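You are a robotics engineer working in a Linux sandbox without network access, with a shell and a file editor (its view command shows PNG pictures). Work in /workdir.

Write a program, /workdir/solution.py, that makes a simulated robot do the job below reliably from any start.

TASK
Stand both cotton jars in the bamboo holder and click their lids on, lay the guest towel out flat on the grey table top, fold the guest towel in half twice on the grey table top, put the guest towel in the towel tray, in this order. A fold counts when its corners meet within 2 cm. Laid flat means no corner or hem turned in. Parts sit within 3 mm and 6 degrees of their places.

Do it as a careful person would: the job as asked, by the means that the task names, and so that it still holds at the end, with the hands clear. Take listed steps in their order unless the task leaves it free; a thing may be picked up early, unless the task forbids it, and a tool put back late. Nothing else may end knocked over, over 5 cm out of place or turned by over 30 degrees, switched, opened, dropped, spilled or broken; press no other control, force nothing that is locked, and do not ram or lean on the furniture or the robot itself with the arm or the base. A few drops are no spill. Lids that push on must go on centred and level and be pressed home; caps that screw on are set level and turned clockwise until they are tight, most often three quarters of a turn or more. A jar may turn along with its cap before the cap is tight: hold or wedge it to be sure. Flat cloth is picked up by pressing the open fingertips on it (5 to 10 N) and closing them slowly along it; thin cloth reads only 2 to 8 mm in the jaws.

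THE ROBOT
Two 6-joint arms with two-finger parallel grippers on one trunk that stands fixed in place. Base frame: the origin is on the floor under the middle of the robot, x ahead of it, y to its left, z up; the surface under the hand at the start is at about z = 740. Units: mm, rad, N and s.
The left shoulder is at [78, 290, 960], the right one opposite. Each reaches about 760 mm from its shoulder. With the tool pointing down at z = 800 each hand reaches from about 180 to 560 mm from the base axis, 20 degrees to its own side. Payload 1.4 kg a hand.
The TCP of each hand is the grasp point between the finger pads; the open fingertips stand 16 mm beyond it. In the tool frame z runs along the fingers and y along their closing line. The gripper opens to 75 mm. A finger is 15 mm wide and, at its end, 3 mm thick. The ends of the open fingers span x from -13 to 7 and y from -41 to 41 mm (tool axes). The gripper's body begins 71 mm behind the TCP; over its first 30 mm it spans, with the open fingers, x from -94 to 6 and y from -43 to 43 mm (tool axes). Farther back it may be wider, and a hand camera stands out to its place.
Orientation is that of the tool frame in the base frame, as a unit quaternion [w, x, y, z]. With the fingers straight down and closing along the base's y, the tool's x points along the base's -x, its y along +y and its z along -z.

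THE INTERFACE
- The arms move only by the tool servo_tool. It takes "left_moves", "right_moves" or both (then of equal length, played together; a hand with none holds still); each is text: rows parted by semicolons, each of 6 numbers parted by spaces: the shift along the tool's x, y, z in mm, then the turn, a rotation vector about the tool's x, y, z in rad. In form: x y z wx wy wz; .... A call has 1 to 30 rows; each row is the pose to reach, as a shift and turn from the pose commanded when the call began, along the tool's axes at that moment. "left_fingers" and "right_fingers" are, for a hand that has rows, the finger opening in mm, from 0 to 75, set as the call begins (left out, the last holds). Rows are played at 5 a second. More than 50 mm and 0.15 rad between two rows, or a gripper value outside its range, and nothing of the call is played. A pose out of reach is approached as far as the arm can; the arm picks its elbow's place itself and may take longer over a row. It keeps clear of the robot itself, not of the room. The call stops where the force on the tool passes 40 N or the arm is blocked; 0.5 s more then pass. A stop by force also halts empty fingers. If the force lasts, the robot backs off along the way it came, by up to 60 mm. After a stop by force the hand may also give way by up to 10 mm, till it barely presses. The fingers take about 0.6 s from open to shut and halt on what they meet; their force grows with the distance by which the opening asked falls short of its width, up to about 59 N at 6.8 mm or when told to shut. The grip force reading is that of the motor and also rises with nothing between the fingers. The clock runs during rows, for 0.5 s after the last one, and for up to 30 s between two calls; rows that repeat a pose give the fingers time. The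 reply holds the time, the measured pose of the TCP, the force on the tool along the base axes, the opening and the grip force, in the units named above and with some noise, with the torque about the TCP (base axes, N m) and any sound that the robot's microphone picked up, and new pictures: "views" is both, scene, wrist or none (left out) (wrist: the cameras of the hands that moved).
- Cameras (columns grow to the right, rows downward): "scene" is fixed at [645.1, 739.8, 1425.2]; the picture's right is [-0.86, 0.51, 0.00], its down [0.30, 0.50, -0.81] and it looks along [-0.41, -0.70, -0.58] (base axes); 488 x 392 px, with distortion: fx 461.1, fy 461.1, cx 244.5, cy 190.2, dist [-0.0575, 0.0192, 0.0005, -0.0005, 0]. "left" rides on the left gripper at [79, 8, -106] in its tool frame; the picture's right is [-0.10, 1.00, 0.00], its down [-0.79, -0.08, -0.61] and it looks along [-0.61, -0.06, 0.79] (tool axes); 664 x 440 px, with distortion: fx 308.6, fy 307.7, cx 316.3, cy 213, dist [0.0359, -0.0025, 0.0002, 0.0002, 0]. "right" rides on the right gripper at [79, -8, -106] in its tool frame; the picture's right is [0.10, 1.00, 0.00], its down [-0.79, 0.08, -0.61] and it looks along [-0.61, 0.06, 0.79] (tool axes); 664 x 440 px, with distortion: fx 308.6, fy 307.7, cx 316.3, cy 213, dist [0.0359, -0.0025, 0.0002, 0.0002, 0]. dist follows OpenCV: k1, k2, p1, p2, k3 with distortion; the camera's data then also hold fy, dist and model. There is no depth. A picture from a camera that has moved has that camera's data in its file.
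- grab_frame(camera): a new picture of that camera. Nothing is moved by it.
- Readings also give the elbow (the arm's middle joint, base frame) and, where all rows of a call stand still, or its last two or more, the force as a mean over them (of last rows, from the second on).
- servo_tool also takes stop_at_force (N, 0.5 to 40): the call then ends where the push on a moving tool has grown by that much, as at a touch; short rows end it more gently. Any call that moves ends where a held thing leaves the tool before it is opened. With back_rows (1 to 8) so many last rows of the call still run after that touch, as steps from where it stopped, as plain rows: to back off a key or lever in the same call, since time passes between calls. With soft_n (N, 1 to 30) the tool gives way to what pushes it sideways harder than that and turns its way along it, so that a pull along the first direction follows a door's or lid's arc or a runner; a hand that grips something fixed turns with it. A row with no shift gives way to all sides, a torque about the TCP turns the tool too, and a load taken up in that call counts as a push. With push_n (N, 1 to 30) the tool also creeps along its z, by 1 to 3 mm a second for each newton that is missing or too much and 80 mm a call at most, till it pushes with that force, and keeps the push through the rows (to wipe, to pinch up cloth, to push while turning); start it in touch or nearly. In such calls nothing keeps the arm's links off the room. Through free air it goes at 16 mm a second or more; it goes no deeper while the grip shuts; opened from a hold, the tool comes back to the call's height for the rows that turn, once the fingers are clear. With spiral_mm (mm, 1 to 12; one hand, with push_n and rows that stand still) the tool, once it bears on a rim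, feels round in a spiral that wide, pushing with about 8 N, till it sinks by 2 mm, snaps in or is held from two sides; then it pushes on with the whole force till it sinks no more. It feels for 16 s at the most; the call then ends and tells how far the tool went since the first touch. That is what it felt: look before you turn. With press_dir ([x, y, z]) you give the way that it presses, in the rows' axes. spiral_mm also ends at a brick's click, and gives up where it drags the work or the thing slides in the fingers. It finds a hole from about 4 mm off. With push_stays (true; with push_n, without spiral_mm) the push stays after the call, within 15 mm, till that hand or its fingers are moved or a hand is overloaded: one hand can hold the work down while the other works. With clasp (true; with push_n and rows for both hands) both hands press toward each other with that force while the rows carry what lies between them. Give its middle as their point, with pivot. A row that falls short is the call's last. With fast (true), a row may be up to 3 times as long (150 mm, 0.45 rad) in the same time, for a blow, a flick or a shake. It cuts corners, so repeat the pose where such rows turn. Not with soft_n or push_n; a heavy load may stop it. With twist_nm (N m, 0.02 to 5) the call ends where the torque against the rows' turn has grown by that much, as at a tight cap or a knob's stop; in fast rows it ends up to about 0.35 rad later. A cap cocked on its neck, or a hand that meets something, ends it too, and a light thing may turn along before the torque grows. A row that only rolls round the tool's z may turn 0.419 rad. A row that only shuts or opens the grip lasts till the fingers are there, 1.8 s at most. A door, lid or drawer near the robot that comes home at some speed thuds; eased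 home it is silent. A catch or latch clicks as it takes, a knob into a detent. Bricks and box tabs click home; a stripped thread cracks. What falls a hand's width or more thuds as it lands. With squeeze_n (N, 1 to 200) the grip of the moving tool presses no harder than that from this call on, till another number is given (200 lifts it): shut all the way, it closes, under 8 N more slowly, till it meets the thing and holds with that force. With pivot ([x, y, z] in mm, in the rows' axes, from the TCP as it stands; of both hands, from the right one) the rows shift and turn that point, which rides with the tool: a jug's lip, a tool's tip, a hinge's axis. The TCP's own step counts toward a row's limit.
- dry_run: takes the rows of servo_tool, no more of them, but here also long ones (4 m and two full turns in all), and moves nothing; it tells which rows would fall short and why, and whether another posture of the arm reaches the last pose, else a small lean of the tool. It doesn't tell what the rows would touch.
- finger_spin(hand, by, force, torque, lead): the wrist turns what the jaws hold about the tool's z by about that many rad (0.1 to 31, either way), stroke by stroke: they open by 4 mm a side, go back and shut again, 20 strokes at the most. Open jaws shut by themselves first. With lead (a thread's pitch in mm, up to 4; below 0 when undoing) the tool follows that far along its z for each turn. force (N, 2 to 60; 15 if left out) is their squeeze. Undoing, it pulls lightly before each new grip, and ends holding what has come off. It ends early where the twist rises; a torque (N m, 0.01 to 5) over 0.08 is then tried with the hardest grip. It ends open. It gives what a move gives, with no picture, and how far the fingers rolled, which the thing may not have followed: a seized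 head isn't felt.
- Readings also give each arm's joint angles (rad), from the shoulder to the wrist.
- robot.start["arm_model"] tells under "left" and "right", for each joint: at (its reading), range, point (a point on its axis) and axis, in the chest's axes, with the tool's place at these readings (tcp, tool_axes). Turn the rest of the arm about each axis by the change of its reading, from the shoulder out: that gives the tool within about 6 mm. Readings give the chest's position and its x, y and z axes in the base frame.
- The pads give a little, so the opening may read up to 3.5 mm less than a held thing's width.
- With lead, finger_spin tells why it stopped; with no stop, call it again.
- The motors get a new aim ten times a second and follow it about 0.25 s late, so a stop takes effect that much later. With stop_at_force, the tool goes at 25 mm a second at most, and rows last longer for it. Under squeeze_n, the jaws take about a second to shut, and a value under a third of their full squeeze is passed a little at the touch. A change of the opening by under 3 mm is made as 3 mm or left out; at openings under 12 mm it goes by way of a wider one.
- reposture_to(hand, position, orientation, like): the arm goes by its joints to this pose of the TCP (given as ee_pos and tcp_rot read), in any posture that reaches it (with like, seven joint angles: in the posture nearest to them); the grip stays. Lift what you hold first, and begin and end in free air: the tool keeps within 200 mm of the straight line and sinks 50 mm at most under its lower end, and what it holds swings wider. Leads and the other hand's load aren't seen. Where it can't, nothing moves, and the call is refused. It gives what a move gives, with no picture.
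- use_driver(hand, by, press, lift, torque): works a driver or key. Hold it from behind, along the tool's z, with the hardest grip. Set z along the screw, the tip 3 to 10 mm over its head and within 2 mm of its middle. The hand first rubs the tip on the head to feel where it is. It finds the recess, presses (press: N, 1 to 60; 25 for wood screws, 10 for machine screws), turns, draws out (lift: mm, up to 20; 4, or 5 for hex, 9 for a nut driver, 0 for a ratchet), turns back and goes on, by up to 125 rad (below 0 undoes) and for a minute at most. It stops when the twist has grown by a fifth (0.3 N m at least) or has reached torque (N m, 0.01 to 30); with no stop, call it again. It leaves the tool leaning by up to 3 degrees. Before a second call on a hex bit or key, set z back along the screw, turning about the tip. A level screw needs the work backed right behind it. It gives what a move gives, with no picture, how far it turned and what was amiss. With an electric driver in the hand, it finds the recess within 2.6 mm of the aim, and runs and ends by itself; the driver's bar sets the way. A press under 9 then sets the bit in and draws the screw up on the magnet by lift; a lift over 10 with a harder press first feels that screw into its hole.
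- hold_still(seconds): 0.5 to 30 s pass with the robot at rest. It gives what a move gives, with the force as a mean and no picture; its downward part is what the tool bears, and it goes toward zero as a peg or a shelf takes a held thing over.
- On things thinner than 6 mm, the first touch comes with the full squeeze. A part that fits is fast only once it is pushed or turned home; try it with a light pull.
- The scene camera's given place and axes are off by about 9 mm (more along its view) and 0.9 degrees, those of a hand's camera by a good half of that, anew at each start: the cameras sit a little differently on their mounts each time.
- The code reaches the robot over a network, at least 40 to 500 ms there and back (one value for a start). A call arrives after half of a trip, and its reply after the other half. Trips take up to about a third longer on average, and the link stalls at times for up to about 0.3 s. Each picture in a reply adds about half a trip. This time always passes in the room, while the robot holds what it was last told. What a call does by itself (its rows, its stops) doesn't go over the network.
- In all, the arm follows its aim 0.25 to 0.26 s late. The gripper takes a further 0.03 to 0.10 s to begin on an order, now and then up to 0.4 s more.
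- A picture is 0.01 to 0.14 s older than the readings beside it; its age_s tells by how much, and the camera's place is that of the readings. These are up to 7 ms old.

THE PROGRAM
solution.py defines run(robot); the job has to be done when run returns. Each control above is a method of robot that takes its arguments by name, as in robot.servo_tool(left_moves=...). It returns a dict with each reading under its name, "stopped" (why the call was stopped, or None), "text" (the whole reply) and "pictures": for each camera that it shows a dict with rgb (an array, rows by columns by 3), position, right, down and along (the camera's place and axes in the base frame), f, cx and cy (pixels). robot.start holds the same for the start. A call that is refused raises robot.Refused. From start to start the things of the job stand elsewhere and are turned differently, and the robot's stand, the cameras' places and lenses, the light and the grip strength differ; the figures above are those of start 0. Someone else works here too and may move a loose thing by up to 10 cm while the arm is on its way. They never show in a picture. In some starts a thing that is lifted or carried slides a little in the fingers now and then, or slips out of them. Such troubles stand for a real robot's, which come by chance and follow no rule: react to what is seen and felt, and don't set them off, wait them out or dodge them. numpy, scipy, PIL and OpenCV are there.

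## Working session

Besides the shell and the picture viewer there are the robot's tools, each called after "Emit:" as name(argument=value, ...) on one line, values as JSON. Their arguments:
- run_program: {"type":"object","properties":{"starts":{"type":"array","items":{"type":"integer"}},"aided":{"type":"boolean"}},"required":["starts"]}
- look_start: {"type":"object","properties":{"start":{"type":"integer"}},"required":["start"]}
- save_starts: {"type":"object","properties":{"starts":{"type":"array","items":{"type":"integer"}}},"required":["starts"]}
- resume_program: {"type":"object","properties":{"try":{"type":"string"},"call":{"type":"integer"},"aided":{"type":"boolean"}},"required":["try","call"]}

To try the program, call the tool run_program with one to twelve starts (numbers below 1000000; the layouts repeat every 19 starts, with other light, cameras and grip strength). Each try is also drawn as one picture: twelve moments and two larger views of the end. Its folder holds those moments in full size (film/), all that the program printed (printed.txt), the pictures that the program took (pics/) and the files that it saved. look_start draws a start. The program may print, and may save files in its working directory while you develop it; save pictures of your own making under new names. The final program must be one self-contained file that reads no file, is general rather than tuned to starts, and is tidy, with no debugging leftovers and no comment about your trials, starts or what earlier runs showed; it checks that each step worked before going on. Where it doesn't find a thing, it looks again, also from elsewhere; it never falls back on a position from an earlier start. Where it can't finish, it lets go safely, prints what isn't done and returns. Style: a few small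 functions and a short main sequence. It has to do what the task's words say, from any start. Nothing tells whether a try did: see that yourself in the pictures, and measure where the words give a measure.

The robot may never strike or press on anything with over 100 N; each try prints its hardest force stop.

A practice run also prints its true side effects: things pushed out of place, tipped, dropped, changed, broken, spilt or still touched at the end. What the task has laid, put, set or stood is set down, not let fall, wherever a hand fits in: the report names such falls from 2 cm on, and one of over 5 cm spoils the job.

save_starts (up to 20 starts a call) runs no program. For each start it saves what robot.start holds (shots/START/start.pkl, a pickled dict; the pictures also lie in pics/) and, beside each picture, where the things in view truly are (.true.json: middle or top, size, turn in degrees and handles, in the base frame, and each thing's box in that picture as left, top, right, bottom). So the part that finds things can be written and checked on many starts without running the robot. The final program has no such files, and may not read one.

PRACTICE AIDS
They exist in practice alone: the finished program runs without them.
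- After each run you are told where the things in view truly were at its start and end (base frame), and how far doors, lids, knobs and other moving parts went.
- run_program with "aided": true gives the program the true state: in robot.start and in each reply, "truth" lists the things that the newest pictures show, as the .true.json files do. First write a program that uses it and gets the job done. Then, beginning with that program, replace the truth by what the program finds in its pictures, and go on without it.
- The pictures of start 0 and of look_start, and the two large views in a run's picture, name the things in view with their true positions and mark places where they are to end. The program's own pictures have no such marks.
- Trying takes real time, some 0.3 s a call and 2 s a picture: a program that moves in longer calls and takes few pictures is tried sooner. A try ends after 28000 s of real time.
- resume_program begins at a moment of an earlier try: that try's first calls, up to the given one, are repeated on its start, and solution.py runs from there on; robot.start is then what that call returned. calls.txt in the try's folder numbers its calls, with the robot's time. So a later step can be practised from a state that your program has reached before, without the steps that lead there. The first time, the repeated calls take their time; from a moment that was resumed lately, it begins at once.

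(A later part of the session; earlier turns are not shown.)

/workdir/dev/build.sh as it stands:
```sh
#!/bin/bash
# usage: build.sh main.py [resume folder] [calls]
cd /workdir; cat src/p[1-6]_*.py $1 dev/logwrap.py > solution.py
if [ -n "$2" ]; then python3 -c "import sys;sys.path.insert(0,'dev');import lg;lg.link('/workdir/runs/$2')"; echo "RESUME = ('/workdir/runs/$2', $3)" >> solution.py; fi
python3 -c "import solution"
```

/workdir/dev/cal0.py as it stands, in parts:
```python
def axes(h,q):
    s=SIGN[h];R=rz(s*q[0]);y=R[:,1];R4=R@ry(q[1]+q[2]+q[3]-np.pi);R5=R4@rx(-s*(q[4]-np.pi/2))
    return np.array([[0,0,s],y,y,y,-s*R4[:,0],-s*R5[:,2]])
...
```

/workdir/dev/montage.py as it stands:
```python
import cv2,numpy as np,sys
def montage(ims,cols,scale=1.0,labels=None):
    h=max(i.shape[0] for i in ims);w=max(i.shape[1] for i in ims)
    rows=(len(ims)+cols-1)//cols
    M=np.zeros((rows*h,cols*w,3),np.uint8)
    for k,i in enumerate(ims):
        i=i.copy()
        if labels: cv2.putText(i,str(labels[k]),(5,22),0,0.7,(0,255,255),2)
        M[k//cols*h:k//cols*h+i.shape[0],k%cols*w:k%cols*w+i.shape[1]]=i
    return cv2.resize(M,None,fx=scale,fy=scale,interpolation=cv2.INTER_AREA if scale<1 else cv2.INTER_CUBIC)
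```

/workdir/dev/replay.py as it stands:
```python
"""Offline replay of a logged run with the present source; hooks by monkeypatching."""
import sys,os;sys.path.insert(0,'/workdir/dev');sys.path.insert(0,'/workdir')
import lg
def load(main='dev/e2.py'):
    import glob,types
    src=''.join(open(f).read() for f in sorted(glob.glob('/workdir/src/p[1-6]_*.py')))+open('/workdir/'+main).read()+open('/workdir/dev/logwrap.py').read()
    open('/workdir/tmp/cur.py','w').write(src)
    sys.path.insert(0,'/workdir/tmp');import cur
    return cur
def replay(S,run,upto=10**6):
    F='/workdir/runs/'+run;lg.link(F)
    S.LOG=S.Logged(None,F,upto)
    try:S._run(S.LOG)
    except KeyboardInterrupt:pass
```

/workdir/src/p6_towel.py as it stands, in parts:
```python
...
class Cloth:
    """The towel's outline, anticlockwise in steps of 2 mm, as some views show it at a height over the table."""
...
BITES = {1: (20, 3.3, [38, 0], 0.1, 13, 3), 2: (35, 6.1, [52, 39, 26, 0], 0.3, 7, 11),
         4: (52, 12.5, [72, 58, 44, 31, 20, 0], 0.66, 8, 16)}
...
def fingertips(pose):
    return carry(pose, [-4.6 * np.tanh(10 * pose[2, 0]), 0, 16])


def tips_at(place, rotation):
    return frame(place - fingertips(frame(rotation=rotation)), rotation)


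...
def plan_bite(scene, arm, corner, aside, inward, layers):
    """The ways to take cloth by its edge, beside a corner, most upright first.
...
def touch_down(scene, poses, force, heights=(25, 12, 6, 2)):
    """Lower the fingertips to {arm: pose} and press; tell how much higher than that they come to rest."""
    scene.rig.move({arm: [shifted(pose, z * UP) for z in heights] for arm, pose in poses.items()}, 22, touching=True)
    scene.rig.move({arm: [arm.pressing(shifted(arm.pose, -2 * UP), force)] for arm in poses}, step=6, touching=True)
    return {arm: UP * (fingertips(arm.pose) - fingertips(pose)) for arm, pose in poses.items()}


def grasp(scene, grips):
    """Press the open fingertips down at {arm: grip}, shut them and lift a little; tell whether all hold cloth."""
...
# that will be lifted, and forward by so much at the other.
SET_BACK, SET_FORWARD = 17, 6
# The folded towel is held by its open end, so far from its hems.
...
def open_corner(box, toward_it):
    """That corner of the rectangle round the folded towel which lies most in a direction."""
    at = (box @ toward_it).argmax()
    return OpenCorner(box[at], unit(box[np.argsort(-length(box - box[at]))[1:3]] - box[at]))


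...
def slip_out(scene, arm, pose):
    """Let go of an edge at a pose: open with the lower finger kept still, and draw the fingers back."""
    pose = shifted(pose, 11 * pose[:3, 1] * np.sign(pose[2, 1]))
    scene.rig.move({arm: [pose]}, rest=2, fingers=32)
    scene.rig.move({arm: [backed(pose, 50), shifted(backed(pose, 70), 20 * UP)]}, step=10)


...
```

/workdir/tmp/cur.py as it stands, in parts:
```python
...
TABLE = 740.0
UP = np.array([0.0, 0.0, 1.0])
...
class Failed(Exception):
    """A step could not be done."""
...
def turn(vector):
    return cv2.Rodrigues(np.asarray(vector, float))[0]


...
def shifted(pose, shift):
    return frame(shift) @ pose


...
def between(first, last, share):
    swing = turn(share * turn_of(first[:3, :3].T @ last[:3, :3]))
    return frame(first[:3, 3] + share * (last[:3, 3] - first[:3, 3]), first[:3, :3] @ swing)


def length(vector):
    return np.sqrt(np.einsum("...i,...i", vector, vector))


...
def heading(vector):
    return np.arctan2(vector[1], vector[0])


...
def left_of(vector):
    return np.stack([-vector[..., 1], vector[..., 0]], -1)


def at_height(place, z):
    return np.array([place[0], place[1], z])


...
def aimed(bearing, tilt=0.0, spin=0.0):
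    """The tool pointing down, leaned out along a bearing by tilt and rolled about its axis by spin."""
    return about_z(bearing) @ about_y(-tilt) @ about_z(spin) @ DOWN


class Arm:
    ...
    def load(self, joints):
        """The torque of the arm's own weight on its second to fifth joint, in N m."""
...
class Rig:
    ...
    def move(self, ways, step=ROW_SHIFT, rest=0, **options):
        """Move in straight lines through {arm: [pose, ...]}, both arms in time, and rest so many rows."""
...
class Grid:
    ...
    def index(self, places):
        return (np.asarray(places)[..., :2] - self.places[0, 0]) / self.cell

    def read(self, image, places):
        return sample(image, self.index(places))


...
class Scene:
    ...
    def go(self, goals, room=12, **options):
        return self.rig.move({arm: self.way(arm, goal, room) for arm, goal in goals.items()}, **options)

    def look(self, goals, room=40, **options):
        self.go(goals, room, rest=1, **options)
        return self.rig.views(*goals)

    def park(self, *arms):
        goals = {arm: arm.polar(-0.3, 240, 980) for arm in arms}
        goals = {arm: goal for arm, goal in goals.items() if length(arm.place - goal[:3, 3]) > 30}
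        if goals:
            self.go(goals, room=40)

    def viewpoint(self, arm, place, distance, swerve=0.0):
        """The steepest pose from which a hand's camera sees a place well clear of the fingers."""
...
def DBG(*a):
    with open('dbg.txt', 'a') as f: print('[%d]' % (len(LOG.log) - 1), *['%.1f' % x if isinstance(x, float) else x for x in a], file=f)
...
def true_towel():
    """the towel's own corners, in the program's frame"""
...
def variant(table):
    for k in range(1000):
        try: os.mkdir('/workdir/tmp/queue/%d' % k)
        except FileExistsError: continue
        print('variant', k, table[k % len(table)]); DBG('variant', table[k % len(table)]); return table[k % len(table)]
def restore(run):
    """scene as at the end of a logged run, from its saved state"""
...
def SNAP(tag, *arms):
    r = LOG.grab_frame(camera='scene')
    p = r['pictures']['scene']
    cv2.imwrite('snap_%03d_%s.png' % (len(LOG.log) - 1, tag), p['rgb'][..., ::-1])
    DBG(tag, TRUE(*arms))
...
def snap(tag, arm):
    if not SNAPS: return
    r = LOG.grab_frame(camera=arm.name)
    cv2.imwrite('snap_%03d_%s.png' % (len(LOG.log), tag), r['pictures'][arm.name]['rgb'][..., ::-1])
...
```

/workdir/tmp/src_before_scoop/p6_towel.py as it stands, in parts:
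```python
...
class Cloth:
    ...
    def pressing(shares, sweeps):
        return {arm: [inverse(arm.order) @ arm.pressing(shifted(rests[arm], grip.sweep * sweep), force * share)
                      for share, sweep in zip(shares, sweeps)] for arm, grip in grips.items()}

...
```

```bash
cd /workdir; ls runs | tail -15; cat runs/084*/dbg.txt | cut -c1-220; cat dev/e43.py; cat dev/logwrap.py
```

```text
081_start28
082_start28
083_start36
083_start39
083_start41
083_start45
083_start48
083_start59
083_start61
083_start62
083_start65
083_start72
083_start73
083_start76
084_start28
[0] variant {}
[1] plan 0.0 leans [68, 68, 68, 57, 42, 42]
[1] before op 75.2 z 260 end [195. 137.] [[0,0,3],[4,-2,8],[7,1,14],[2,4,19]] max 7
[3] aim left [4.8 4.2] corner [508.  37.]
[10] lifted left tilt 11 rest 0 op 9.2 [[481,-170,743],[479,-174,748],[481,-177,754],[486,-168,760]] 0.25 l[426,-6,771]
[10] lifted op 9.2 z  31 end [162.  61.] [[0,0,3],[4,-2,8],[7,0,14],[-2,5,20]] max 10
[12] hang   op 9.2 z 201 end [-5. 39.] [[0,0,14],[16,8,27],[23,5,32],[29,21,60]] max 36
[13] h [[461,-94,753],[472,-114,767],[469,-120,772],[484,-126,800]] 0.12 l[426,-96,941]
[14] over   op 9.2 z 196 end [ 2. 31.] [[0,0,7],[15,9,24],[26,9,31],[31,24,60]] max 39
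[15] touch  op 9.2 z 114 end [91. 54.] [[0,0,3],[16,-2,7],[30,-5,10],[8,5,14]] max 30
[16] t [[563,16,743],[574,4,747],[583,-7,750],[571,15,754]] 0.19 l[459,33,854]
[17] down   op 8.8 z  17 end [166.  56.] [[0,0,4],[14,-6,8],[19,-10,11],[-3,3,16]] max 25
[19] end    op 32.0 z  89 end [212.  54.] [[0,0,4],[14,-7,8],[19,-12,11],[-3,3,16]] max 26
[22] box [[589.0, 3.0], [487.0, -111.0], [428.0, 147.0], [326.0, 33.0]] [216.1 153.3] fill 0.92 REL [[0,0,4],[6,-14,8],[7,-21,11],[0,4,16]] short 15 26 long 7 4 diag 22 19 open 0.27
[22] plan 0.0 leans [68, 68, 68, 57, 42, 42]
[22] before op 75.2 z 187 end [136.  74.] [[0,0,4],[14,-6,8],[19,-11,11],[-3,3,16]] max 26
[24] aim left [-5.8 -2.9] corner [428.1 147.1]
[31] lifted left tilt 11 rest 2 op 10.0 [[560,7,744],[565,-6,749],[565,-12,752],[558,13,756]] 0.23 l[409,69,771]
[31] lifted op 10.0 z  31 end [153.  55.] [[0,0,4],[12,-6,9],[16,-11,12],[-5,3,16]] max 26
[33] hang   op 9.6 z 200 end [ 2. 58.] [[0,0,4],[3,-2,29],[46,6,48],[44,16,79]] max 47
[34] h [[514,50,744],[515,45,769],[550,25,788],[556,34,819]] 0.11 l[472,10,940]
[35] over   op 9.6 z 204 end [ 9. 60.] [[0,0,7],[0,-8,36],[31,1,52],[30,11,85]] max 36
[36] touch  op 9.6 z 115 end [87. 64.] [[0,0,5],[-19,-11,9],[7,-6,5],[-20,3,15]] max 28
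[37] t [[487,-138,745],[476,-119,749],[481,-145,745],[490,-118,755]] 0.16 l[423,-51,855]
[38] down   op 9.6 z  17 end [164.  64.] [[0,0,5],[-19,-10,9],[7,-8,8],[-21,3,18]] max 30
[40] end    op 31.6 z  88 end [208.  64.] [[0,0,5],[-19,-10,9],[7,-8,8],[-21,4,18]] max 30
[43] box [[494.0, -162.0], [338.0, -154.0], [506.0, 67.0], [350.0, 76.0]] [229.9 156.1] fill 0.84 REL [[0,0,5],[-10,19,9],[-8,-7,8],[4,21,18]] short 21 30 long 26 21 diag 11 14 open 0.26
def Q(tag, arm, along, hand):
    """own corners: u = protrusion along the packet, v = outward at the hems"""
    T = true_towel()[0][ORDER]; f = fingertips(arm.pose)
    M = np.array([along, hand * left_of(along)])
    P = np.c_[(T - T[0])[:, :2] @ M.T, T[:, 2] - TABLE]
    DBG('%-6s op %.1f z %3.0f end %s' % (tag, arm.opening, f[2] - TABLE, (M @ (T[0] - f)[:2]).round()), str(P.round().astype(int).tolist()).replace(' ', ''), 'max %.0f' % length(T[:, None, :2] - T[:, :2]).max())
def rolled(place, inward, spin, tilt, roll):
    return tips_at(place, turn(at_height(-roll * left_of(inward), 0)) @ aimed(heading(inward) + spin, tilt))
def transfer(scene, arm, corner, middle, lie, V, hand):
    rig = scene.rig; inward, across = corner.axes
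    BITES[4] = (V['deep'], V['rise'], V['ws'], V['most'], V['F'], 14)
    for grip in plan_bite(scene, arm, corner.place, V['wide'] * across, inward, 4):
        spin = grip.yaw - heading(inward)
        way = [next((p for p in (rolled(at_height(middle + a * lie, TABLE + h), lie, spin, grip.tilt, r * k) for k in (1, .85, .7, .55)) if possible(scene, arm, p)), None) for a, h, r in V['way']]
        if all(p is not None for p in way): break
    else: DBG('no plan'); return None
    DBG('plan', np.degrees(grip.tilt), 'leans', [int(np.degrees(np.arcsin(abs(p[2, 1])))) for p in way])
    Q('before', arm, inward, hand)
    grasp(scene, {arm: grip}); Q('lifted', arm, inward, hand); snap('l', arm)
    at = fingertips(arm.pose)[:2]
    rig.move({arm: [rolled(at_height(at + a * inward, TABLE + h), inward, spin, grip.tilt, r) for a, h, r in V['up']]}, step=15, rest=2)
    Q('hang', arm, inward, hand); SNAP('h', arm)
    rig.move({arm: arm.swing(arm.aim, way[0])}, step=22, rest=4); Q('over', arm, lie, hand)
    rig.move({arm: way[1:3]}, step=12); Q('touch', arm, lie, hand); SNAP('t', arm)
    rig.move({arm: way[3:]}, step=10); Q('down', arm, lie, hand)
    slip_out(scene, arm, way[-1]); Q('end', arm, lie, hand)
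    return True
def run(robot):
    global ORDER
    rig, scene = restore('052_start28'); V = dict(BASE, **variant(VARIANTS)); arm = rig.arms[0]
    box = np.array([[508.0, 37.0], [500.0, -177.0], [347.0, 43.0], [339.0, -171.0]])
    corner = open_corner(box, np.array([1, 1.])); ORDER = np.argsort(true_towel()[0][:, 2]); scene.park(rig.arms[1])
    spots = [(np.array([450., 40]), toward(-0.7)), (np.array([420., -40]), np.array([0, -1.]))]
    for k in range(V['n']):
        middle, lie = spots[k % 2]
        if not transfer(scene, arm, corner, middle, lie, V, 1): break
        view = scene.look({arm: scene.viewpoint(arm, at_height(middle, TABLE), 360)}, room=60, fingers=75); snap('e', arm)
        cloth = Cloth(view, middle, 12); corner = open_corner(cloth.box(lie), -lie + left_of(lie)); neat(cloth, lie, PACKET)
        T = true_towel()[0][:, :2]
        if length(T[:, None] - T).max() > 45: break
BASE = dict(deep=45, wide=76, ws=[66, 52, 39, 27, 0], rise=13, most=0.66, F=8, n=2, up=[(20, 80, 0.8), (55, 150, 0.9), (90, 205, 0.9)],
            way=[(85, 205, 1.2), (75, 170, 1.2), (10, 115, 1.2), (-40, 70, 1.0), (-64, 32, 0.75), (-71, 12, 0.75)])
VARIANTS = [dict()]


# ---------------------------------------------------------------- DEV ONLY
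import pickle, time, traceback, os, glob
np.set_printoptions(precision=1, suppress=True, linewidth=200)
def _load(folder):
    L = pickle.load(open(folder + '/log.pkl', 'rb'))
    return L
def _pics(folder, r):
    r = dict(r)
    if r.get('pictures'):
        r['pictures'] = {k: dict(v, rgb=cv2.imread('%s/pics/%s' % (folder, v['file']))[..., ::-1].copy()) for k, v in r['pictures'].items()}
    return r
class Logged:
    def __init__(s, robot, folder=None, upto=0):
        s.robot = robot; s.log = []; s.n = 0; s.folder = folder; s.old = _load(folder)[:upto + 1] if folder else []
        s.Refused = robot.Refused if robot else ValueError; s.t0 = time.time()
        s.start = _pics(folder, s.old[0][2]) if folder else robot.start
        s.keep('start', {}, s.start)
    def keep(s, name, k, r):
        r = dict(r); s.last = r
        if r.get('pictures'):
            if len(s.log) < len(s.old): r['pictures'] = s.old[len(s.log)][2]['pictures']
            else:
                r['pictures'] = {c: dict({a: b for a, b in p.items() if a != 'rgb'}, sum=int(p['rgb'][::7, ::7].sum())) for c, p in r['pictures'].items()}
        s.log.append((name, k, r))
    def __getattr__(s, name):
        def call(**k):
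            if len(s.log) < len(s.old): r = _pics(s.folder, s.old[len(s.log)][2])
            elif s.robot is None: raise KeyboardInterrupt
            else: r = getattr(s.robot, name)(**k)
            s.keep(name, k, r); return r
        return call
    def save(s): pickle.dump(s.log, open('log.pkl', 'wb'))
_run = run
def run(robot):
    global LOG
    LOG = Logged(robot, *RESUME)
    try: _run(LOG)
    except Exception as e: open('err.txt', 'w').write(traceback.format_exc()); print(repr(e)[:100], [f.name for f in traceback.extract_tb(e.__traceback__)][2:8])
    finally: LOG.save(); 'SCENE' in globals() and save_state(); print('calls', len(LOG.log), 'clock', LOG.last.get('clock'), 'real %.0f' % (time.time() - LOG.t0))
RESUME = ()
def DBG(*a):
    with open('dbg.txt', 'a') as f: print('[%d]' % (len(LOG.log) - 1), *['%.1f' % x if isinstance(x, float) else x for x in a], file=f)
def NEWS():
    r = LOG.last
    return {k: r[k] for k in r if k not in LOG.start and k not in ('truth',) and 'mean force' not in k and 'joints allow' not in k and 'so far' not in k} or ''
def true_towel():
    """the towel's own corners, in the program's frame"""
    seen = dict(SEEN)
    for _, _, r in LOG.log:
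        for t in r.get('truth') or []: seen[t['name']] = t
    if 'guest towel' not in seen or 'towel tray' not in seen or 'bamboo holder' not in seen: return None
    A = np.array([seen[n]['centre'][:2] for n in ('bamboo holder', 'towel tray')]); B = np.array([SCENE.one(k).place[:2] for k in ('holder', 'tray')])
    R = about_z(heading(B[1] - B[0]) - heading(A[1] - A[0]))
    return (np.array(seen['guest towel']['own_corners']) - np.r_[A.mean(0), 0]) @ R.T + np.r_[B.mean(0), 0], seen['guest towel']['lies_open']
def TRUE(*arms):
    t = true_towel()
    if t is None: return ''
    return ' '.join([str(t[0].round().astype(int).tolist()).replace(' ', ''), str(t[1])] + ['%s%s' % (a.name[0], str(fingertips(a.pose).round().astype(int).tolist()).replace(' ', '')) for a in arms])
def SHOW(views, cloth):
    g = cloth.grid; tot = 0; w = 1e-6
    for v in views:
        im = []
        for c in range(3):
            x, s = v.from_above(v.picture['rgb'][..., c] / v.arm.white[c], g, TABLE + 2); im.append(x)
        tot = tot + np.dstack(im) * s[..., None] ** 8; w = w + s[..., None] ** 8
    im = np.ascontiguousarray(np.clip(tot / w * 210, 0, 255).astype(np.uint8)[..., ::-1])
    for p, h in zip(cloth.outline, cloth.hidden): im[tuple(g.index(p).round().astype(int).clip(0, len(im) - 1)[::-1])] = (255, 0, 255) if h else (0, 0, 0)
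    im = np.ascontiguousarray(im.swapaxes(0, 1)[::-1, ::-1])
    px = lambda p: (len(im) - 1 - g.index(p)[::-1]).round().astype(int).tolist()
    for c in cloth.corners:
        cv2.line(im, px(c.place), px(c.place + 45 * c.inward), (0, 255, 255), 1); cv2.putText(im, '%.1f' % c.flaw, px(c.place - 25 * c.inward), 0, 0.4, (0, 0, 0))
    t = true_towel()
    if t:
        for k, p in enumerate(t[0]): cv2.circle(im, px(p), 2, (0, 0, 255), -1); cv2.putText(im, str(k), px(p + 6), 0, 0.4, (0, 0, 255))
    cv2.imwrite('top_%03d.png' % (len(LOG.log) - 1), im)
    DBG('seen', len(views), 'views', TRUE())
def variant(table):
    for k in range(1000):
        try: os.mkdir('/workdir/tmp/queue/%d' % k)
        except FileExistsError: continue
        print('variant', k, table[k % len(table)]); DBG('variant', table[k % len(table)]); return table[k % len(table)]
def restore(run):
    """scene as at the end of a logged run, from its saved state"""
    global SCENE
    st = pickle.load(open('/workdir/runs/%s/state.pkl' % run, 'rb'))
    rig = Rig(LOG); SCENE = Scene(rig)
    for a, d in zip(rig.arms, st['arms']): a.errors, a.mount, a.white = d
    for k, p, s in st['things']: t = Thing(k, p); t.seat = s; SCENE.things.append(t)
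    global SEEN; SEEN = st['truth']
    return rig, SCENE
SEEN = {}
def save_state(path='state.pkl'):
    seen = dict(SEEN)
    for _, _, r in LOG.log:
        for t in r.get('truth') or []: seen[t['name']] = t
    pickle.dump(dict(arms=[(a.errors, a.mount, a.white) for a in SCENE.rig.arms], things=[(t.kind, t.pose, t.seat) for t in SCENE.things], truth=seen), open(path, 'wb'))
def SNAP(tag, *arms):
    r = LOG.grab_frame(camera='scene')
    p = r['pictures']['scene']
    cv2.imwrite('snap_%03d_%s.png' % (len(LOG.log) - 1, tag), p['rgb'][..., ::-1])
    DBG(tag, TRUE(*arms))
def REL(away=None):
    t = true_towel()
    if t is None: return ''
    T = t[0]; o = T[np.argmin(T[:, 2])]
    d = lambda a, b: int(round(length((T[a] - T[b])[:2])))
    return 'REL %s short %d %d long %d %d diag %d %d open %.2f' % (str([[int(round(v)) for v in (p - [o[0], o[1], 740])] for p in T]).replace(' ', ''), d(0, 1), d(2, 3), d(1, 2), d(0, 3), d(0, 2), d(1, 3), t[1])
def HANG():
    t = true_towel()
    if t is None: return ''
    T = t[0]; top = np.argsort(-T[:, 2])[:2]
    return 'lengths %s' % [int(length(T[k] - T[k ^ 1])) for k in sorted(top, key=lambda k: -T[k, 1])]
class TimeUp(Exception): pass
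BUDGET, AGAIN = 1e9, 0
def LIMIT():
    if time.time() - LOG.t0 > BUDGET: raise TimeUp
def ENOUGH():
    DBG('SUCCESS'); return time.time() - LOG.t0 > AGAIN
def snap(tag, arm):
    if not SNAPS: return
    r = LOG.grab_frame(camera=arm.name)
    cv2.imwrite('snap_%03d_%s.png' % (len(LOG.log), tag), r['pictures'][arm.name]['rgb'][..., ::-1])
SNAPS = True
def view_from(scene, place, direction, distance=250):
    best = None
    for arm in scene.rig.arms:
        for swerve in np.radians(np.arange(-105, 106, 15)):
            pose = scene.viewpoint(arm, place, distance, swerve)
            if pose is not None:
                off = unit((pose @ arm.mount)[:3, 3] - place)
                score = off @ unit(at_height(direction, 1.6))
                if best is None or score > best[0]: best = score, arm, pose, off
    if best is None: return None
    _, arm, pose, off = best
    scene.park(scene.rig.other(arm))
    v = scene.look({arm: pose}, room=60, fingers=75)[0]
    DBG('CLOSE', arm.name, 'place', place, 'dir', 100 * direction, 'off', 100 * off, 'cam', twist_of(v.camera).round(5).tolist(), TRUE())
    return v
def CLOSE(corner):
    DBG('CORNER', corner.place.round(1).tolist(), corner.axes.round(3).tolist())
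    view_from(SCENE, at_height(corner.place + [25, 25] @ corner.axes, TABLE + 12), np.array([1e-3, 0]), 255)
    view_from(SCENE, at_height(corner.place + [140, 70] @ corner.axes, TABLE + 12), np.array([1e-3, 0]), 290)
```

```bash
cd /workdir; cat dev/lay3.py; python3 dev/lay3.py 083 | cut -c1-200 | head -90
```

```text
"""through the transfer: offsets of the layers in the hand's frame"""
import sys,glob,re,json,numpy as np
def rel(l): return np.array(json.loads(re.search(r'REL (\[\[.*?\]\])',l).group(1)),float)
for d in sorted(sum([glob.glob('/workdir/runs/%s*'%r) for r in sys.argv[1:]],[])):
    try: L=open(d+'/dbg.txt').read().split('\n')
    except OSError: continue
    on=False
    for l in L:
        t=l.split('] ',1)[-1]
        if t.startswith('FOLD2'): on=True;print(d.split('/')[-1])
        if t.startswith(('SUCCESS','ROUND')): on=False
        if on and t.startswith(('box','lifted','hanging','down','beyond','aim','JAM','put back')):
            print('   ',re.sub(r'box \[\[.*?\]\]','box',l).split(' short')[0][:170])
083_start36
    [258] box [216.2 159.4] fill 0.93 REL [[-5,-11,9],[0,0,3],[-9,6,25],[0,-10,14]]
    [263] aim right [ 3.1 -0.3] corner [495.5 -88.2]
    [269] JAM 4 stopped in row 2 (right hand): the held thing left the tool; the comma
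    [272] lifted right tilt 10 rest 1 op 11.2 [[487,-47,769],[484,-63,767],[482,-54,794],[489,-62,775]] 0.24 r[446,-37,769]
    [273] hanging 10.4 REL [[0,0,223],[-7,-19,225],[-12,6,250],[-1,-8,237]]
    [276] down 9.4 leans [8, 0, 8, 20, 42, 42] REL [[0,0,13],[-18,4,14],[-8,-3,45],[-10,-4,17]]
    [280] beyond -19.0
    [285] box [226.1 164. ] fill 0.84 REL [[-8,1,10],[0,0,9],[3,5,38],[-13,-2,19]]
083_start36
    [457] box [219.5 159.8] fill 0.94 REL [[1,8,21],[5,-3,15],[-8,-10,11],[0,0,7]]
    [462] aim right [5.6 2. ] corner [513.9 -83.7]
    [468] JAM 4 stopped in row 2 (right hand): the held thing left the tool; the comma
    [471] lifted right tilt 10 rest 1 op 14.2 [[497,-55,802],[497,-61,787],[489,-49,771],[492,-50,760]] 0.25 r[456,-35,768]
    [472] hanging 14.0 REL [[-6,18,261],[-3,6,252],[-5,10,231],[0,0,221]]
    [475] down 10.4 leans [8, 0, 8, 20, 42, 42] REL [[-4,-16,50],[-9,-6,46],[10,-2,23],[0,0,9]]
    [479] beyond -27.0
    [484] box [216.3 152.1] fill 0.93 REL [[15,-14,37],[5,-8,36],[-3,1,21],[0,0,9]]
083_start39
    [293] box [211.7 160.3] fill 0.95 REL [[-3,-13,9],[0,0,3],[-9,-5,21],[6,-3,12]]
    [298] aim right [4.2 1.6] corner [ 572.1 -334.7]
    [304] JAM 4 stopped in row 2 (right hand): the held thing left the tool; the comma
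    [307] lifted right tilt 16 rest 0 op 9.2 [[545,-304,769],[542,-316,754],[546,-316,800],[561,-315,794]] 0.25 r[507,-299,769]
    [308] hanging 9.0 REL [[4,25,217],[0,0,211],[0,35,247],[16,32,246]]
    [312] down 8.7 leans [0, 0, 8, 20, 42, 42] REL [[0,0,19],[1,26,19],[-14,5,52],[-19,5,46]]
    [318] beyond -23.5
    [322] box [208.4 155.2] fill 0.90 REL [[-17,-24,13],[0,0,9],[-15,-35,27],[-18,-31,16]]
083_start41
    [245] box [226.6 153.6] fill 0.94 REL [[-29,-4,27],[0,-13,16],[-4,-13,9],[0,0,6]]
    [250] aim right [5.5 1.6] corner [ 540.7 -362.4]
    [256] JAM 4 stopped in row 2 (right hand): the held thing left the tool; the comma
    [259] lifted right tilt 12 rest 0 op 10.2 [[502,-339,798],[528,-340,780],[523,-332,771],[529,-327,773]] 0.25 r[477,-324,769]
    [260] hanging 10.2 REL [[-31,5,246],[-2,-5,235],[-5,-5,224],[0,0,222]]
    [264] down 9.0 leans [0, 0, 8, 20, 42, 42] REL [[6,24,49],[-9,15,27],[2,5,23],[0,0,21]]
    [270] beyond -15.5
    [274] box [225.8 160.7] fill 0.84 REL [[28,-1,33],[1,2,15],[0,0,9],[9,-18,9]]
083_start41
    [422] box [217.6 159.1] fill 0.95 REL [[0,0,3],[-5,-5,8],[6,-6,12],[2,-1,19]]
    [427] aim right [6.7 2.2] corner [ 528.7 -325. ]
    [433] JAM 4 stopped in row 2 (right hand): the held thing left the tool; the comma
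    [436] lifted right tilt 10 rest 1 op 9.9 [[506,-297,767],[501,-299,771],[515,-305,795],[513,-306,803]] 0.24 r[466,-284,768]
    [437] hanging 9.9 REL [[0,0,218],[-2,-9,220],[4,5,252],[2,11,255]]
    [441] down 9.3 leans [8, 0, 8, 20, 42, 42] REL [[0,0,21],[2,10,21],[-12,7,45],[-18,-2,51]]
    [447] beyond -18.8
    [451] box [207.5 160.2] fill 0.91 REL [[0,0,9],[2,21,17],[-1,12,19],[1,11,26]]
083_start45
    [374] box [212. 154.] fill 0.95 REL [[-4,-14,14],[-10,-13,21],[0,0,3],[-7,-13,8]]
    [379] aim right [ 8. -2.] corner [ 484.6 -203. ]
    [385] JAM 4 stopped in row 2 (right hand): the held thing left the tool; the comma
    [388] lifted right tilt 10 rest 1 op 10.1 [[474,-177,778],[467,-185,808],[472,-171,771],[465,-176,771]] 0.23 r[426,-157,770]
    [389] hanging 9.9 REL [[1,-4,221],[-6,9,249],[0,0,211],[-6,-8,213]]
    [392] down 9.0 leans [8, 8, 8, 20, 42, 42] REL [[2,-5,23],[-6,-4,58],[0,0,19],[4,10,23]]
    [396] beyond -13.4
    [401] box [221.9 163.2] fill 0.85 REL [[-4,-3,13],[2,-6,26],[17,-22,10],[0,0,9]]
083_start48
    [238] box [212.7 156.1] fill 0.93 REL [[-5,-2,9],[0,0,4],[-9,41,52],[-19,-2,13]]
    [244] aim right [11.6  3.1] corner [ 505.4 -106.7]
    [250] JAM 4 stopped in row 2 (right hand): the held thing left the tool; the comma
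    [253] lifted right tilt 10 rest 1 op 13.3 [[485,-80,772],[488,-74,757],[488,-59,789],[490,-78,781]] 0.24 r[448,-51,767]
    [254] hanging 13.1 REL [[-6,2,232],[0,0,220],[-1,33,240],[0,13,246]]
    [258] down 12.1 leans [0, 0, 8, 20, 27, 35] REL [[-7,0,18],[0,0,9],[-23,0,41],[-10,11,37]]
    [262] beyond -18.8
    [267] box [211.3 157.6] fill 0.93 REL [[-21,8,14],[0,0,9],[-44,-1,43],[-17,11,19]]
083_start59
    [236] box [213.  164.1] fill 0.95 REL [[0,0,3],[-6,-5,8],[6,-9,12],[9,-4,20]]
    [241] aim right [4.4 3.9] corner [ 494.6 -198.6]
    [247] JAM 4 stopped in row 2 (right hand): the held thing left the tool; the comma
    [250] lifted right tilt 10 rest 1 op 13.0 [[465,-158,766],[462,-156,770],[476,-171,785],[479,-176,804]] 0.24 r[440,-147,769]
    [251] hanging 12.2 REL [[0,0,216],[-4,2,221],[7,1,248],[11,8,261]]
    [254] down 9.4 leans [17, 8, 8, 20, 42, 42] REL [[0,0,19],[2,4,23],[-13,-4,40],[-23,-21,53]]
    [261] beyond -21.0
    [265] box [206.2 156.4] fill 0.93 REL [[0,0,9],[-9,13,9],[-9,-3,15],[-11,-8,22]]
083_start59
    [366] box [211.8 156.2] fill 0.96 REL [[2,-1,20],[-5,13,22],[0,0,4],[0,-4,10]]
    [371] aim right [3.5 2. ] corner [ 477.3 -189.4]
    [379] lifted right tilt 10 rest 1 op 14.0 [[469,-165,780],[457,-162,801],[467,-152,764],[466,-161,769]] 0.23 r[423,-141,769]
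    [380] hanging 13.7 REL [[3,2,228],[-11,18,243],[0,0,208],[-2,-1,218]]
    [383] down 11.5 leans [17, 8, 8, 20, 42, 42] REL [[-6,-12,23],[-8,-5,50],[0,0,8],[-6,-2,14]]
    [390] beyond -23.0
    [394] box [216.2 148.4] fill 0.89 REL [[-10,-3,19],[6,-3,42],[0,0,10],[-8,0,12]]
083_start61
    [175] box [214. 154.] fill 0.96 REL [[-3,-6,14],[-7,-2,21],[0,0,4],[-6,-5,8]]
    [179] aim right [11.6 -1.5] corner [ 497.6 -215.9]
    [187] lifted right tilt 10 rest 2 op 11.0 [[485,-190,779],[481,-197,804],[472,-199,762],[481,-184,768]] 0.24 r[437,-168,772]
    [188] hanging 10.6 REL [[4,1,221],[-1,13,246],[-6,-13,210],[0,0,207]]
    [192] down 9.9 leans [25, 25, 8, 20, 42, 42] REL [[-6,-5,22],[-19,-5,55],[-23,16,16],[0,0,11]]
    [198] beyond -21.1
    [202] box [203.3 157.4] fill 0.93 REL [[-3,-26,18],[-3,-25,31],[0,0,9],[-3,-19,12]]
083_start61
    [352] box [223.  154.8] fill 0.95 REL [[0,0,3],[-8,-11,9],[2,-7,16],[-7,5,22]]
```

```bash
cd /workdir; python3 - <<'E'
import pickle,numpy as np
np.set_printoptions(precision=0,suppress=True)
st=pickle.load(open('runs/052_start28/state.pkl','rb'))
for k,p,s in st['things']: print(k,p[:3,3],np.degrees(np.arctan2(p[1,0],p[0,0])).round())
for n,t in st['truth'].items(): print(n,{k:v for k,v in t.items() if k in('centre','size','turn')})
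E
cat tmp/t13.py | head -40; cat tmp/t53.py | head -40; cat dev/snaps.py
```

```text
table [583. -51. 740.] 90.0
holder [523. 290. 740.] 88.0
tray [ 432. -427.  740.] 90.0
white jar [523. 333. 748.] 0.0
green jar [519. 248. 748.] 0.0
lid [523. 333. 812.] 0.0
lid [519. 248. 812.] 0.0
bamboo holder {'centre': [525.0, 291.0, 750.0], 'size': [160.0, 73.0, 20.0]}
cotton bud jar {'centre': [526.0, 333.0, 783.0], 'size': [49.0, 49.0, 70.0]}
cotton pad jar {'centre': [523.0, 247.0, 783.0], 'size': [49.0, 49.0, 70.0]}
bamboo lid {'centre': [526.0, 333.0, 826.0], 'size': [49.0, 49.0, 28.0]}
guest towel {'centre': [589.0, -38.0, 758.0]}
grey table top {'size': [1380.0, 680.0]}
tray {'size': [218.0, 278.0]}
towel tray {'centre': [438.0, -425.0, 752.0], 'size': [230.0, 290.0, 25.0]}
pack of toilet rolls {'centre': [838.0, 470.0, 840.0], 'size': [221.0, 111.0, 200.0]}
box of nitrile gloves {'centre': [838.0, -550.0, 773.0], 'size': [215.0, 122.0, 66.0]}
import sys,json,glob,pickle,time;sys.path.insert(0,'/workdir/dev')
import replay,numpy as np,cv2
S=replay.load();S.DBG=lambda*a:print(*a,end=' ')
from montage import montage
NAME={'bamboo holder':'holder','towel tray':'tray','grey table top':'table'}
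def layout(s):
    T={}
    for f in glob.glob(f'/workdir/shots/{s}/pics/*.true.json')+glob.glob(f'/workdir/shots/{s+19}/pics/*.true.json'):
        for t in json.load(open(f))['things']:
            c=t.get('centre',t.get('top'))
            if t['name'] in NAME: T[NAME[t['name']]]=S.Thing(NAME[t['name']],S.frame([c[0],c[1],740],S.about_z(np.radians(t['yaw']))))
            if t['name']=='guest towel':tw=np.array(t['own_corners'])
    class R: start=pickle.load(open(f'/workdir/shots/{s}/start.pkl','rb'))
    sc=S.Scene(S.Rig(R));sc.things=list(T.values())
    if not sc.all('tray'): sc.things.append(S.Thing('tray',sc.one('table').pose@S.frame([375,-150,0])))
    far=max(S.pockets(sc),key=lambda p:S.reach_to(sc,p));a=min(sc.rig.arms,key=lambda a:a.distance(far))
    if a.distance(far)>665: sc.one('holder').pose=S.shifted(sc.one('holder').pose,S.at_height(-S.toward(a.bearing(far))*(a.distance(far)-655),0))
    for p in S.pockets(sc): sc.things+=[S.Thing('green jar',S.frame(p)),S.Thing('lid',S.frame(p+[0,0,64]))]
    return sc,tw
if __name__=='__main__':
  ims=[]
  for s in range(19):
    sc,tw=layout(s);t0=time.time();print(s,end=' ')
    im=np.full((300,400,3),255,np.uint8);px=lambda p:np.stack([200-np.asarray(p)[...,1]/4,260-np.asarray(p)[...,0]/4],-1).round().astype(np.int32)
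    for t in sc.things:
        z=S.KINDS[t.kind].size
        if len(z)==2: cv2.polylines(im,[px(S.carry(t.pose,np.array([[1,1,0],[1,-1,0],[-1,-1,0],[-1,1,0]])*[z[0]/2,z[1]/2,0]))],True,(0,0,0))
    cv2.rectangle(im,px([168,437]).tolist(),px([-68,-437]).tolist(),(150,150,150))
    for a in sc.rig.arms: cv2.circle(im,px(a.foot).tolist(),660//4,(255,200,200))
    for k,p in enumerate(tw):cv2.circle(im,px(p).tolist(),2,(0,0,255) if k==2 else (0,160,0),-1)
    try:
        st=S.find_station(sc);cv2.polylines(im,[px(S.station_points(st,np.array([1,1,-1,-1])*210,np.array([1,-1,-1,1])*150))],True,(160,160,0),2)
    except S.Failed as e:print(e,end='')
    print('%.1fs'%(time.time()-t0));ims.append(im)
  cv2.imwrite('tmp/v.png',montage(ims,5,0.8,[str(i) for i in range(19)]))
import sys;sys.path.insert(0,'/workdir/tmp');from t13 import *
ims=[]
class Stop(Exception):pass
for s in range(19):
    sc,tw=layout(s);t0=time.time();print(s,end=' ');rig=sc.rig
    im=np.full((300,400,3),255,np.uint8);px=lambda p:np.stack([200-np.asarray(p)[...,1]/4,260-np.asarray(p)[...,0]/4],-1).round().astype(np.int32)
    def draw(col):
      for t in sc.things:
        z=S.KINDS[t.kind].size
        if len(z)==2: cv2.polylines(im,[px(S.carry(t.pose,np.array([[1,1,0],[1,-1,0],[-1,-1,0],[-1,1,0]])*[z[0]/2,z[1]/2,0]))],True,col)
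    draw((190,190,190))
    def move(ways,*a,**k):
        for arm,w in ways.items(): arm.joints=arm.to_joints(w[-1]);arm.order=arm.built(w[-1])
        return False
    rig.move=move;rig.stay=lambda*a,**k:False;sc.search=lambda*a:None;sc.park=lambda*a:None;sc.go=lambda g,**k:move({a:[p] for a,p in g.items()})
    heap=S.Thing('towel',S.frame([*tw[:,:2].mean(0),740]));sc.things.append(heap);homes={t:t.place for t in sc.all('tray','holder')}
    cv2.rectangle(im,px([168,437]).tolist(),px([-68,-437]).tolist(),(150,150,150))
    try:
        S.make_room(sc);draw((0,0,0));sc.things.remove(heap)
        st=S.find_station(sc);F=S.station_points(st,np.array([1,-1,1,-1])*206,np.array([1,1,-1,-1])*145);cv2.polylines(im,[px(F[[0,1,3,2]])],True,(160,160,0),2)
        P=S.plan_second_fold(sc,F[2:]+190*st.away);print('f2',P.arm.name,'tilt %.0f'%np.degrees(P.grip.tilt),end=' ')
        M=S.plan_lift(sc,S.OpenCorner(P.goal,np.array([-P.grip.inward,S.unit(P.grip.aside)])));print('lift %.0f'%np.degrees(M.grip.tilt),[int(np.degrees(np.arcsin(abs(p[2,1])))) for p in M.goal],end=' ')
        S.put_back(sc,homes)
    except S.Failed as e:print(e,end='')
    print('%.1fs'%(time.time()-t0));ims.append(im)
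cv2.imwrite('tmp/v.png',montage(ims,5,0.8,[str(i) for i in range(19)]))
import sys,glob,cv2;sys.path.insert(0,'/workdir/dev')
from montage import montage
cols,sc=int(sys.argv[1]),float(sys.argv[2]);ims=[];lab=[]
x0,y0,x1,y1=map(int,sys.argv[3].split(','))
for a in sys.argv[4:]:
    run,_,sel=a.partition('=')
    for d in sorted(glob.glob('/workdir/runs/'+run)):
        F=sorted(glob.glob(d+'/snap_*.png'))
        for f in (eval('F[%s]'%sel) if sel else F):
            ims.append(cv2.imread(f)[y0:y1,x0:x1]);lab.append(f.split('snap_')[-1][:-4])
cv2.imwrite('/workdir/tmp/v.png',montage(ims,cols,sc,lab))
```

```bash
cd /workdir; python3 - <<'E'
import json,glob,numpy as np
for s in range(19):
    d={}
    for f in glob.glob('shots/%d/pics/*.true.json'%s)+glob.glob('shots/%d/*.true.json'%s):
        J=json.load(open(f))
        for t in (J if isinstance(J,list) else J.get('things',[])): d[t['name']]=t
    print(s,' | '.join('%s %s %s'%(n[:8],np.round(t.get('centre',t.get('top',[0,0]))[:2]).astype(int).tolist(),round(t.get('turn',t.get('yaw',0)) or 0)) for n,t in sorted(d.items()) if 'jar' not in n and 'lid' not in n))
print(d.get('towel tray'))
E
```

```text
0 bamboo h [527, 192] -112 | grey tab [538, -100] -90 | guest to [405, -76] 0 | towel tr [388, -475] -90 | tray [388, -475] -90
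1 bamboo h [661, -259] -36 | grey tab [380, -380] -135 | guest to [300, -327] 0 | towel tr [9, -540] -135
2 bamboo h [498, 174] 20 | grey tab [538, -100] -90 | guest to [356, -110] 0 | towel tr [388, -475] -90 | tray [388, -475] -90
3 bamboo h [528, -135] -165 | grey tab [380, -380] -135 | guest to [315, -297] 0 | towel tr [9, -540] -135 | tray [9, -540] -135
4 bamboo h [536, 234] 49 | grey tab [538, -200] -90 | guest to [448, -186] 0 | tray [388, -575] -90
5 bamboo h [599, 333] 74 | grey tab [488, 50] -90 | guest to [418, 78] 0 | towel tr [338, -325] -90 | tray [338, -325] -90
6 bamboo h [365, 491] -101 | grey tab [488, 100] -90 | guest to [395, 82] 0 | towel tr [338, -275] -90 | tray [338, -275] -90
7 bamboo h [596, 190] 65 | grey tab [538, -100] -90 | guest to [413, -127] 0 | towel tr [388, -475] -90 | tray [388, -475] -90
8 bamboo h [527, -88] 139 | grey tab [416, -345] -135 | guest to [336, -300] 0 | towel tr [45, -504] -135
9 bamboo h [525, 292] -91 | grey tab [588, -50] -90 | guest to [453, -78] 0 | tray [438, -425] -90
10 bamboo h [490, 295] 89 | grey tab [488, 0] -90 | guest to [354, -7] 0 | tray [338, -375] -90
11 bamboo h [607, 335] 56 | grey tab [538, 0] -90 | guest to [460, -5] 0 | towel tr [388, -375] -90 | tray [388, -375] -90
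12 bamboo h [433, 368] 116 | grey tab [538, 50] -90 | guest to [392, 48] 0 | towel tr [388, -325] -90 | tray [388, -325] -90
13 bamboo h [537, 235] 77 | grey tab [538, -100] -90 | guest to [436, -98] 0 | tray [388, -475] -90
14 bamboo h [449, 291] 106 | guest to [484, -90] 0 | towel tr [388, -475] -90 | tray [388, -475] -90
15 bamboo h [680, 36] -77 | grey tab [588, -150] -90 | guest to [505, -171] 0 | tray [438, -525] -90
16 bamboo h [714, 41] -174 | grey tab [588, -250] -90 | guest to [489, -247] 0 | tray [438, -625] -90
17 bamboo h [502, 500] -74 | grey tab [538, 0] -90 | guest to [404, 33] 0 | towel tr [388, -375] -90 | tray [388, -375] -90
18 bamboo h [494, 511] 144 | grey tab [488, 100] -90 | guest to [385, 127] 0 | towel tr [338, -275] -90 | tray [338, -275] -90
{'name': 'towel tray', 'centre': [338.0, -275.0, 752.0], 'size': [230.0, 290.0, 25.0], 'yaw': -90.0, 'tilt': 0, 'foot_top_z': [740.0, 765.0], 'box': [-37, 197, 25, 278]}
```

```bash
cd /workdir; sed -i 's/^SET_BACK, SET_FORWARD = 17, 6/SET_BACK, SET_FORWARD = 18, 10/' src/p6_towel.py
cat > dev/e44.py <<'E'
def Q(tag, arm, along, hand=1):
    """own corners: u = protrusion along the packet, v = outward at the hems"""
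    T = true_towel()[0][ORDER]; f = fingertips(arm.pose)
    M = np.array([along, hand * left_of(along)])
    P = np.c_[(T - T.mean(0))[:, :2] @ M.T, T[:, 2] - TABLE]
    DBG('%-6s op %.1f z %3.0f end %s' % (tag, arm.opening, f[2] - TABLE, (M @ (T.mean(0) - f)[:2]).round()), str(P.round().astype(int).tolist()).replace(' ', ''), 'max %.0f' % length(T[:, None, :2] - T[:, :2]).max())
def rolled(place, inward, spin, tilt, roll):
    return tips_at(place, turn(at_height(-roll * left_of(inward), 0)) @ aimed(heading(inward) + spin, tilt))
def push(scene, arm, place, goal, yaw, twist=0.0):
    a = tips_at(at_height(place, TABLE + 20), aimed(yaw, 0.1)); b = tips_at(at_height(goal, TABLE + 20), aimed(yaw + twist, 0.1))
    scene.go({arm: shifted(a, 60 * UP)}, fingers=75)
    rest = touch_down(scene, {arm: a}, 4)[arm]
    scene.rig.move({arm: [arm.pressing(shifted(between(a, b, k / 4), rest), 4) for k in range(1, 5)]}, step=12, rest=1, touching=True)
    scene.rig.move({arm: [shifted(arm.pose, 30 * UP), shifted(arm.pose, 75 * UP)]}, step=15)
def transfer(scene, arm, corner, V):
    rig = scene.rig; inward, across = corner.axes
    BITES[4] = (V['deep'], V['rise'], V['ws'], V['most'], V['F'], 14)
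    grip = next(plan_bite(scene, arm, corner.place, V['wide'] * across, inward, 4)); spin = grip.yaw - heading(inward)
    Q('before', arm, inward)
    grasp(scene, {arm: grip}); Q('lifted', arm, inward)
    at = fingertips(arm.pose)[:2]
    for k, part in enumerate(V['way']):
        way = [rolled(at_height(at + a * inward, TABLE + h), inward, spin, grip.tilt, r) for a, h, r in part]
        rig.move({arm: way}, step=12); Q('part%d' % k, arm, inward)
        if k in V.get('snaps', ()): SNAP('p', arm)
    slip_out(scene, arm, way[-1]); Q('end', arm, inward)
def run(robot):
    global ORDER
    rig, scene = restore('052_start28'); V = dict(BASE, **variant(VARIANTS)); arm = rig.arms[0]
    box = np.array([[508.0, 37.0], [500.0, -177.0], [347.0, 43.0], [339.0, -171.0]])
    ORDER = np.argsort(true_towel()[0][:, 2]); scene.park(rig.arms[1]); lie = np.array([0, -1.])
    for k in range(V['n']):
        corner = open_corner(box, np.array([1, 1.]))
        transfer(scene, arm, corner, V)
        middle = box.mean(0) + V['way'][-1][-1][0] * corner.axes[0]
        if k == V['n'] - 1: break
        push(scene, arm, middle, np.array([420., -70]), 0); Q('pushed', arm, corner.axes[0])
        view = scene.look({arm: scene.viewpoint(arm, at_height([420., -70], TABLE), 360)}, room=60, fingers=75); snap('e', arm)
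        box = Cloth(view, np.array([420., -70]), 12).box(lie)
        T = true_towel()[0][:, :2]
        if length(T[:, None] - T).max() > 45: break
BASE = dict(deep=45, wide=76, ws=[66, 52, 39, 27, 0], rise=13, most=0.66, F=8, n=3,
            way=[[(10, 60, 0.66), (25, 110, 0.66)], [(-40, 110, 0.66)], [(-90, 50, 0.66), (-120, 12, 0.66)]])
VARIANTS = [dict(snaps=(1,))]
E
dev/build.sh dev/e44.py; rm -rf tmp/queue; mkdir tmp/queue
```

```text
(no output)
```

Emit:
resume_program(try="052_start28", call=146, aided=true)

```text
start 28: the program ran to its end; ended at 423 s after 56 calls; force stops 2, the hardest at 54 N; side effects: none; picture: runs/085_start28/film.png
truly, at the start (base frame, mm): bamboo holder middle [525.0, 292.0, 750.0], turned -91.0 degrees; cotton bud jar middle [339.0, 170.0, 775.0], turned 154.0 degrees; cotton pad jar middle [630.0, 260.0, 775.0], turned 59.0 degrees; bamboo lid middle [412.0, 359.0, 754.0], turned -68.0 degrees; bamboo lid middle [436.0, 237.0, 754.0], turned -45.0 degrees; guest towel middle [453.0, -78.0, 759.0], its own corners [[406.0, -113.0, 743.0], [519.0, -169.0, 743.0], [523.0, 89.0, 743.0], [333.0, -101.0, 762.0]], 35% lying open; grey table top top [588.0, -50.0, 740.0], turned -90.0 degrees; tray top [438.0, -425.0, 746.0], turned -90.0 degrees
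truly, at the end (base frame, mm): bamboo holder middle [525.0, 291.0, 750.0], turned -91.0 degrees; cotton bud jar middle [526.0, 334.0, 783.0], turned -177.0 degrees; cotton pad jar middle [528.0, 256.0, 783.0], turned 132.0 degrees; bamboo lid middle [547.0, 295.0, 786.0], turned -29.0 degrees; bamboo lid middle [526.0, 334.0, 826.0], turned -31.0 degrees; guest towel middle [421.0, 69.0, 753.0], its own corners [[478.0, -38.0, 743.0], [476.0, -41.0, 748.0], [475.0, -42.0, 754.0], [487.0, -26.0, 759.0]], 26% lying open; grey table top top [588.0, -50.0, 740.0], turned -90.0 degrees; tray top [438.0, -425.0, 746.0], turned -90.0 degrees; towel tray middle [438.0, -425.0, 752.0], turned -90.0 degrees; pack of toilet rolls middle [838.0, 470.0, 840.0], turned -95.0 degrees
variant 0 {'snaps': (1,)}
calls 57 clock 423.2 real 118
```

```bash
cd /workdir; cat runs/085*/dbg.txt | grep -v "lifted left" | cut -c1-170; cat runs/085*/err.txt
```

```text
[0] variant {'snaps': (1,)}
[1] before op 75.2 z 260 end [198. 138.] [[-3,-1,3],[1,-3,8],[4,0,14],[-1,3,19]] max 7
[3] aim left [2.8 4.1] corner [508.  37.]
[8] JAM 3 stopped in row 2 (left hand): the held thing left the tool; the comman
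[11] lifted op 9.2 z  29 end [165.  62.] [[-1,-2,3],[2,-2,8],[5,-1,14],[-5,5,20]] max 11
[12] part0  op 9.2 z 107 end [123.  58.] [[-1,-1,3],[2,-2,8],[5,-1,14],[-5,5,20]] max 11
[13] part1  op 9.2 z 106 end [125.  58.] [[-1,-1,3],[2,-3,8],[5,-2,14],[-5,5,20]] max 12
[14] p [[479,-91,743],[477,-94,748],[478,-97,754],[485,-87,760]] 0.19 l[427,35,846]
[15] part2  op 9.2 z  13 end [175.  57.] [[0,-1,3],[3,-3,8],[6,-2,14],[-9,6,20]] max 17
[17] end    op 32.0 z  91 end [211.  58.] [[0,-1,3],[4,-3,8],[6,-2,14],[-9,6,20]] max 17
[22] pushed op 75.2 z  92 end [72. 59.] [[0,-2,3],[3,-3,8],[6,-2,14],[-8,7,19]] max 17
[25] before op 75.2 z 209 end [100. 110.] [[0,-2,3],[3,-3,8],[6,-2,14],[-9,7,19]] max 17
[27] aim left [0.8 3.7] corner [502.9  63. ]
[34] lifted op 9.2 z  31 end [159.  65.] [[0,-1,3],[3,-3,8],[5,-3,14],[-9,7,19]] max 18
[35] part0  op 9.2 z 108 end [114.  59.] [[0,-1,3],[4,-2,8],[5,-3,14],[-10,7,20]] max 19
[36] part1  op 9.2 z 109 end [117.  56.] [[1,-1,3],[4,-2,8],[6,-3,14],[-10,7,20]] max 19
[37] p [[472,-57,743],[471,-60,748],[470,-62,754],[481,-47,760]] 0.18 l[425,64,849]
[38] part2  op 9.2 z  15 end [175.  55.] [[1,-1,3],[4,-3,8],[5,-4,14],[-11,7,19]] max 20
[40] end    op 32.0 z  94 end [211.  55.] [[1,-1,3],[5,-3,8],[6,-4,14],[-12,7,19]] max 21
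[45] pushed op 74.8 z  98 end [-36.  49.] [[1,-1,3],[4,-3,8],[5,-4,14],[-11,7,19]] max 20
[48] before op 74.8 z 210 end [-81.  65.] [[2,0,3],[5,1,8],[6,2,14],[-13,-3,19]] max 20
[50] aim left False corner [497.3 103.1]
[50] lifted op 66.0 z 105 end [97. 43.] [[2,0,3],[5,1,8],[6,2,14],[-13,-3,19]] max 20
[51] part0  op 66.0 z 108 end [75. 43.] [[2,0,3],[5,1,8],[6,2,14],[-13,-3,19]] max 20
[52] part1  op 66.0 z 110 end [141.  41.] [[2,0,3],[5,1,8],[6,2,14],[-13,-3,19]] max 20
[53] p [[474,-39,743],[472,-42,748],[471,-43,754],[483,-27,759]] 0.26 l[560,81,850]
[54] part2  op 66.0 z  82 end [178.  41.] [[2,0,3],[5,1,8],[6,2,14],[-13,-3,19]] max 20
[56] end    op 48.0 z  82 end [256.  70.] [[2,0,3],[5,1,8],[6,2,14],[-13,-3,19]] max 20cat: 'runs/085*/err.txt': No such file or directory
```

```bash
cd /workdir; python3 - <<'E'
s=open('dev/e44.py').read()
s=s.replace("""        push(scene, arm, middle, np.array([420., -70]), 0); Q('pushed', arm, corner.axes[0])
""","")
s=s[:s.index('BASE =')]+'''def comb(lean, mid):
    return [[(25, 110, 0.66), (80, 170, mid), (130, 215, lean), (190, 215, lean)], [(190, 200, lean), (150, 165, mid)], [(100, 140, 0.66), (70, 110, 0.66)], [(25, 50, 0.66), (0, 12, 0.66)]]
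BASE = dict(deep=45, wide=76, ws=[66, 52, 39, 27, 0], rise=13, most=0.66, F=8, n=3)
VARIANTS = [dict(way=comb(0.66, 0.66), snaps=(0, 1)), dict(way=comb(-0.4, 0.1), snaps=(0, 1))]
'''
s=s.replace("    grasp(scene, {arm: grip}); Q('lifted', arm, inward)","    if not grasp(scene, {arm: grip}): raise Failed('no grip')\n    Q('lifted', arm, inward)")
open('dev/e44.py','w').write(s)
E
dev/build.sh dev/e44.py; rm -rf tmp/queue; mkdir tmp/queue
```

```text
(no output)
```

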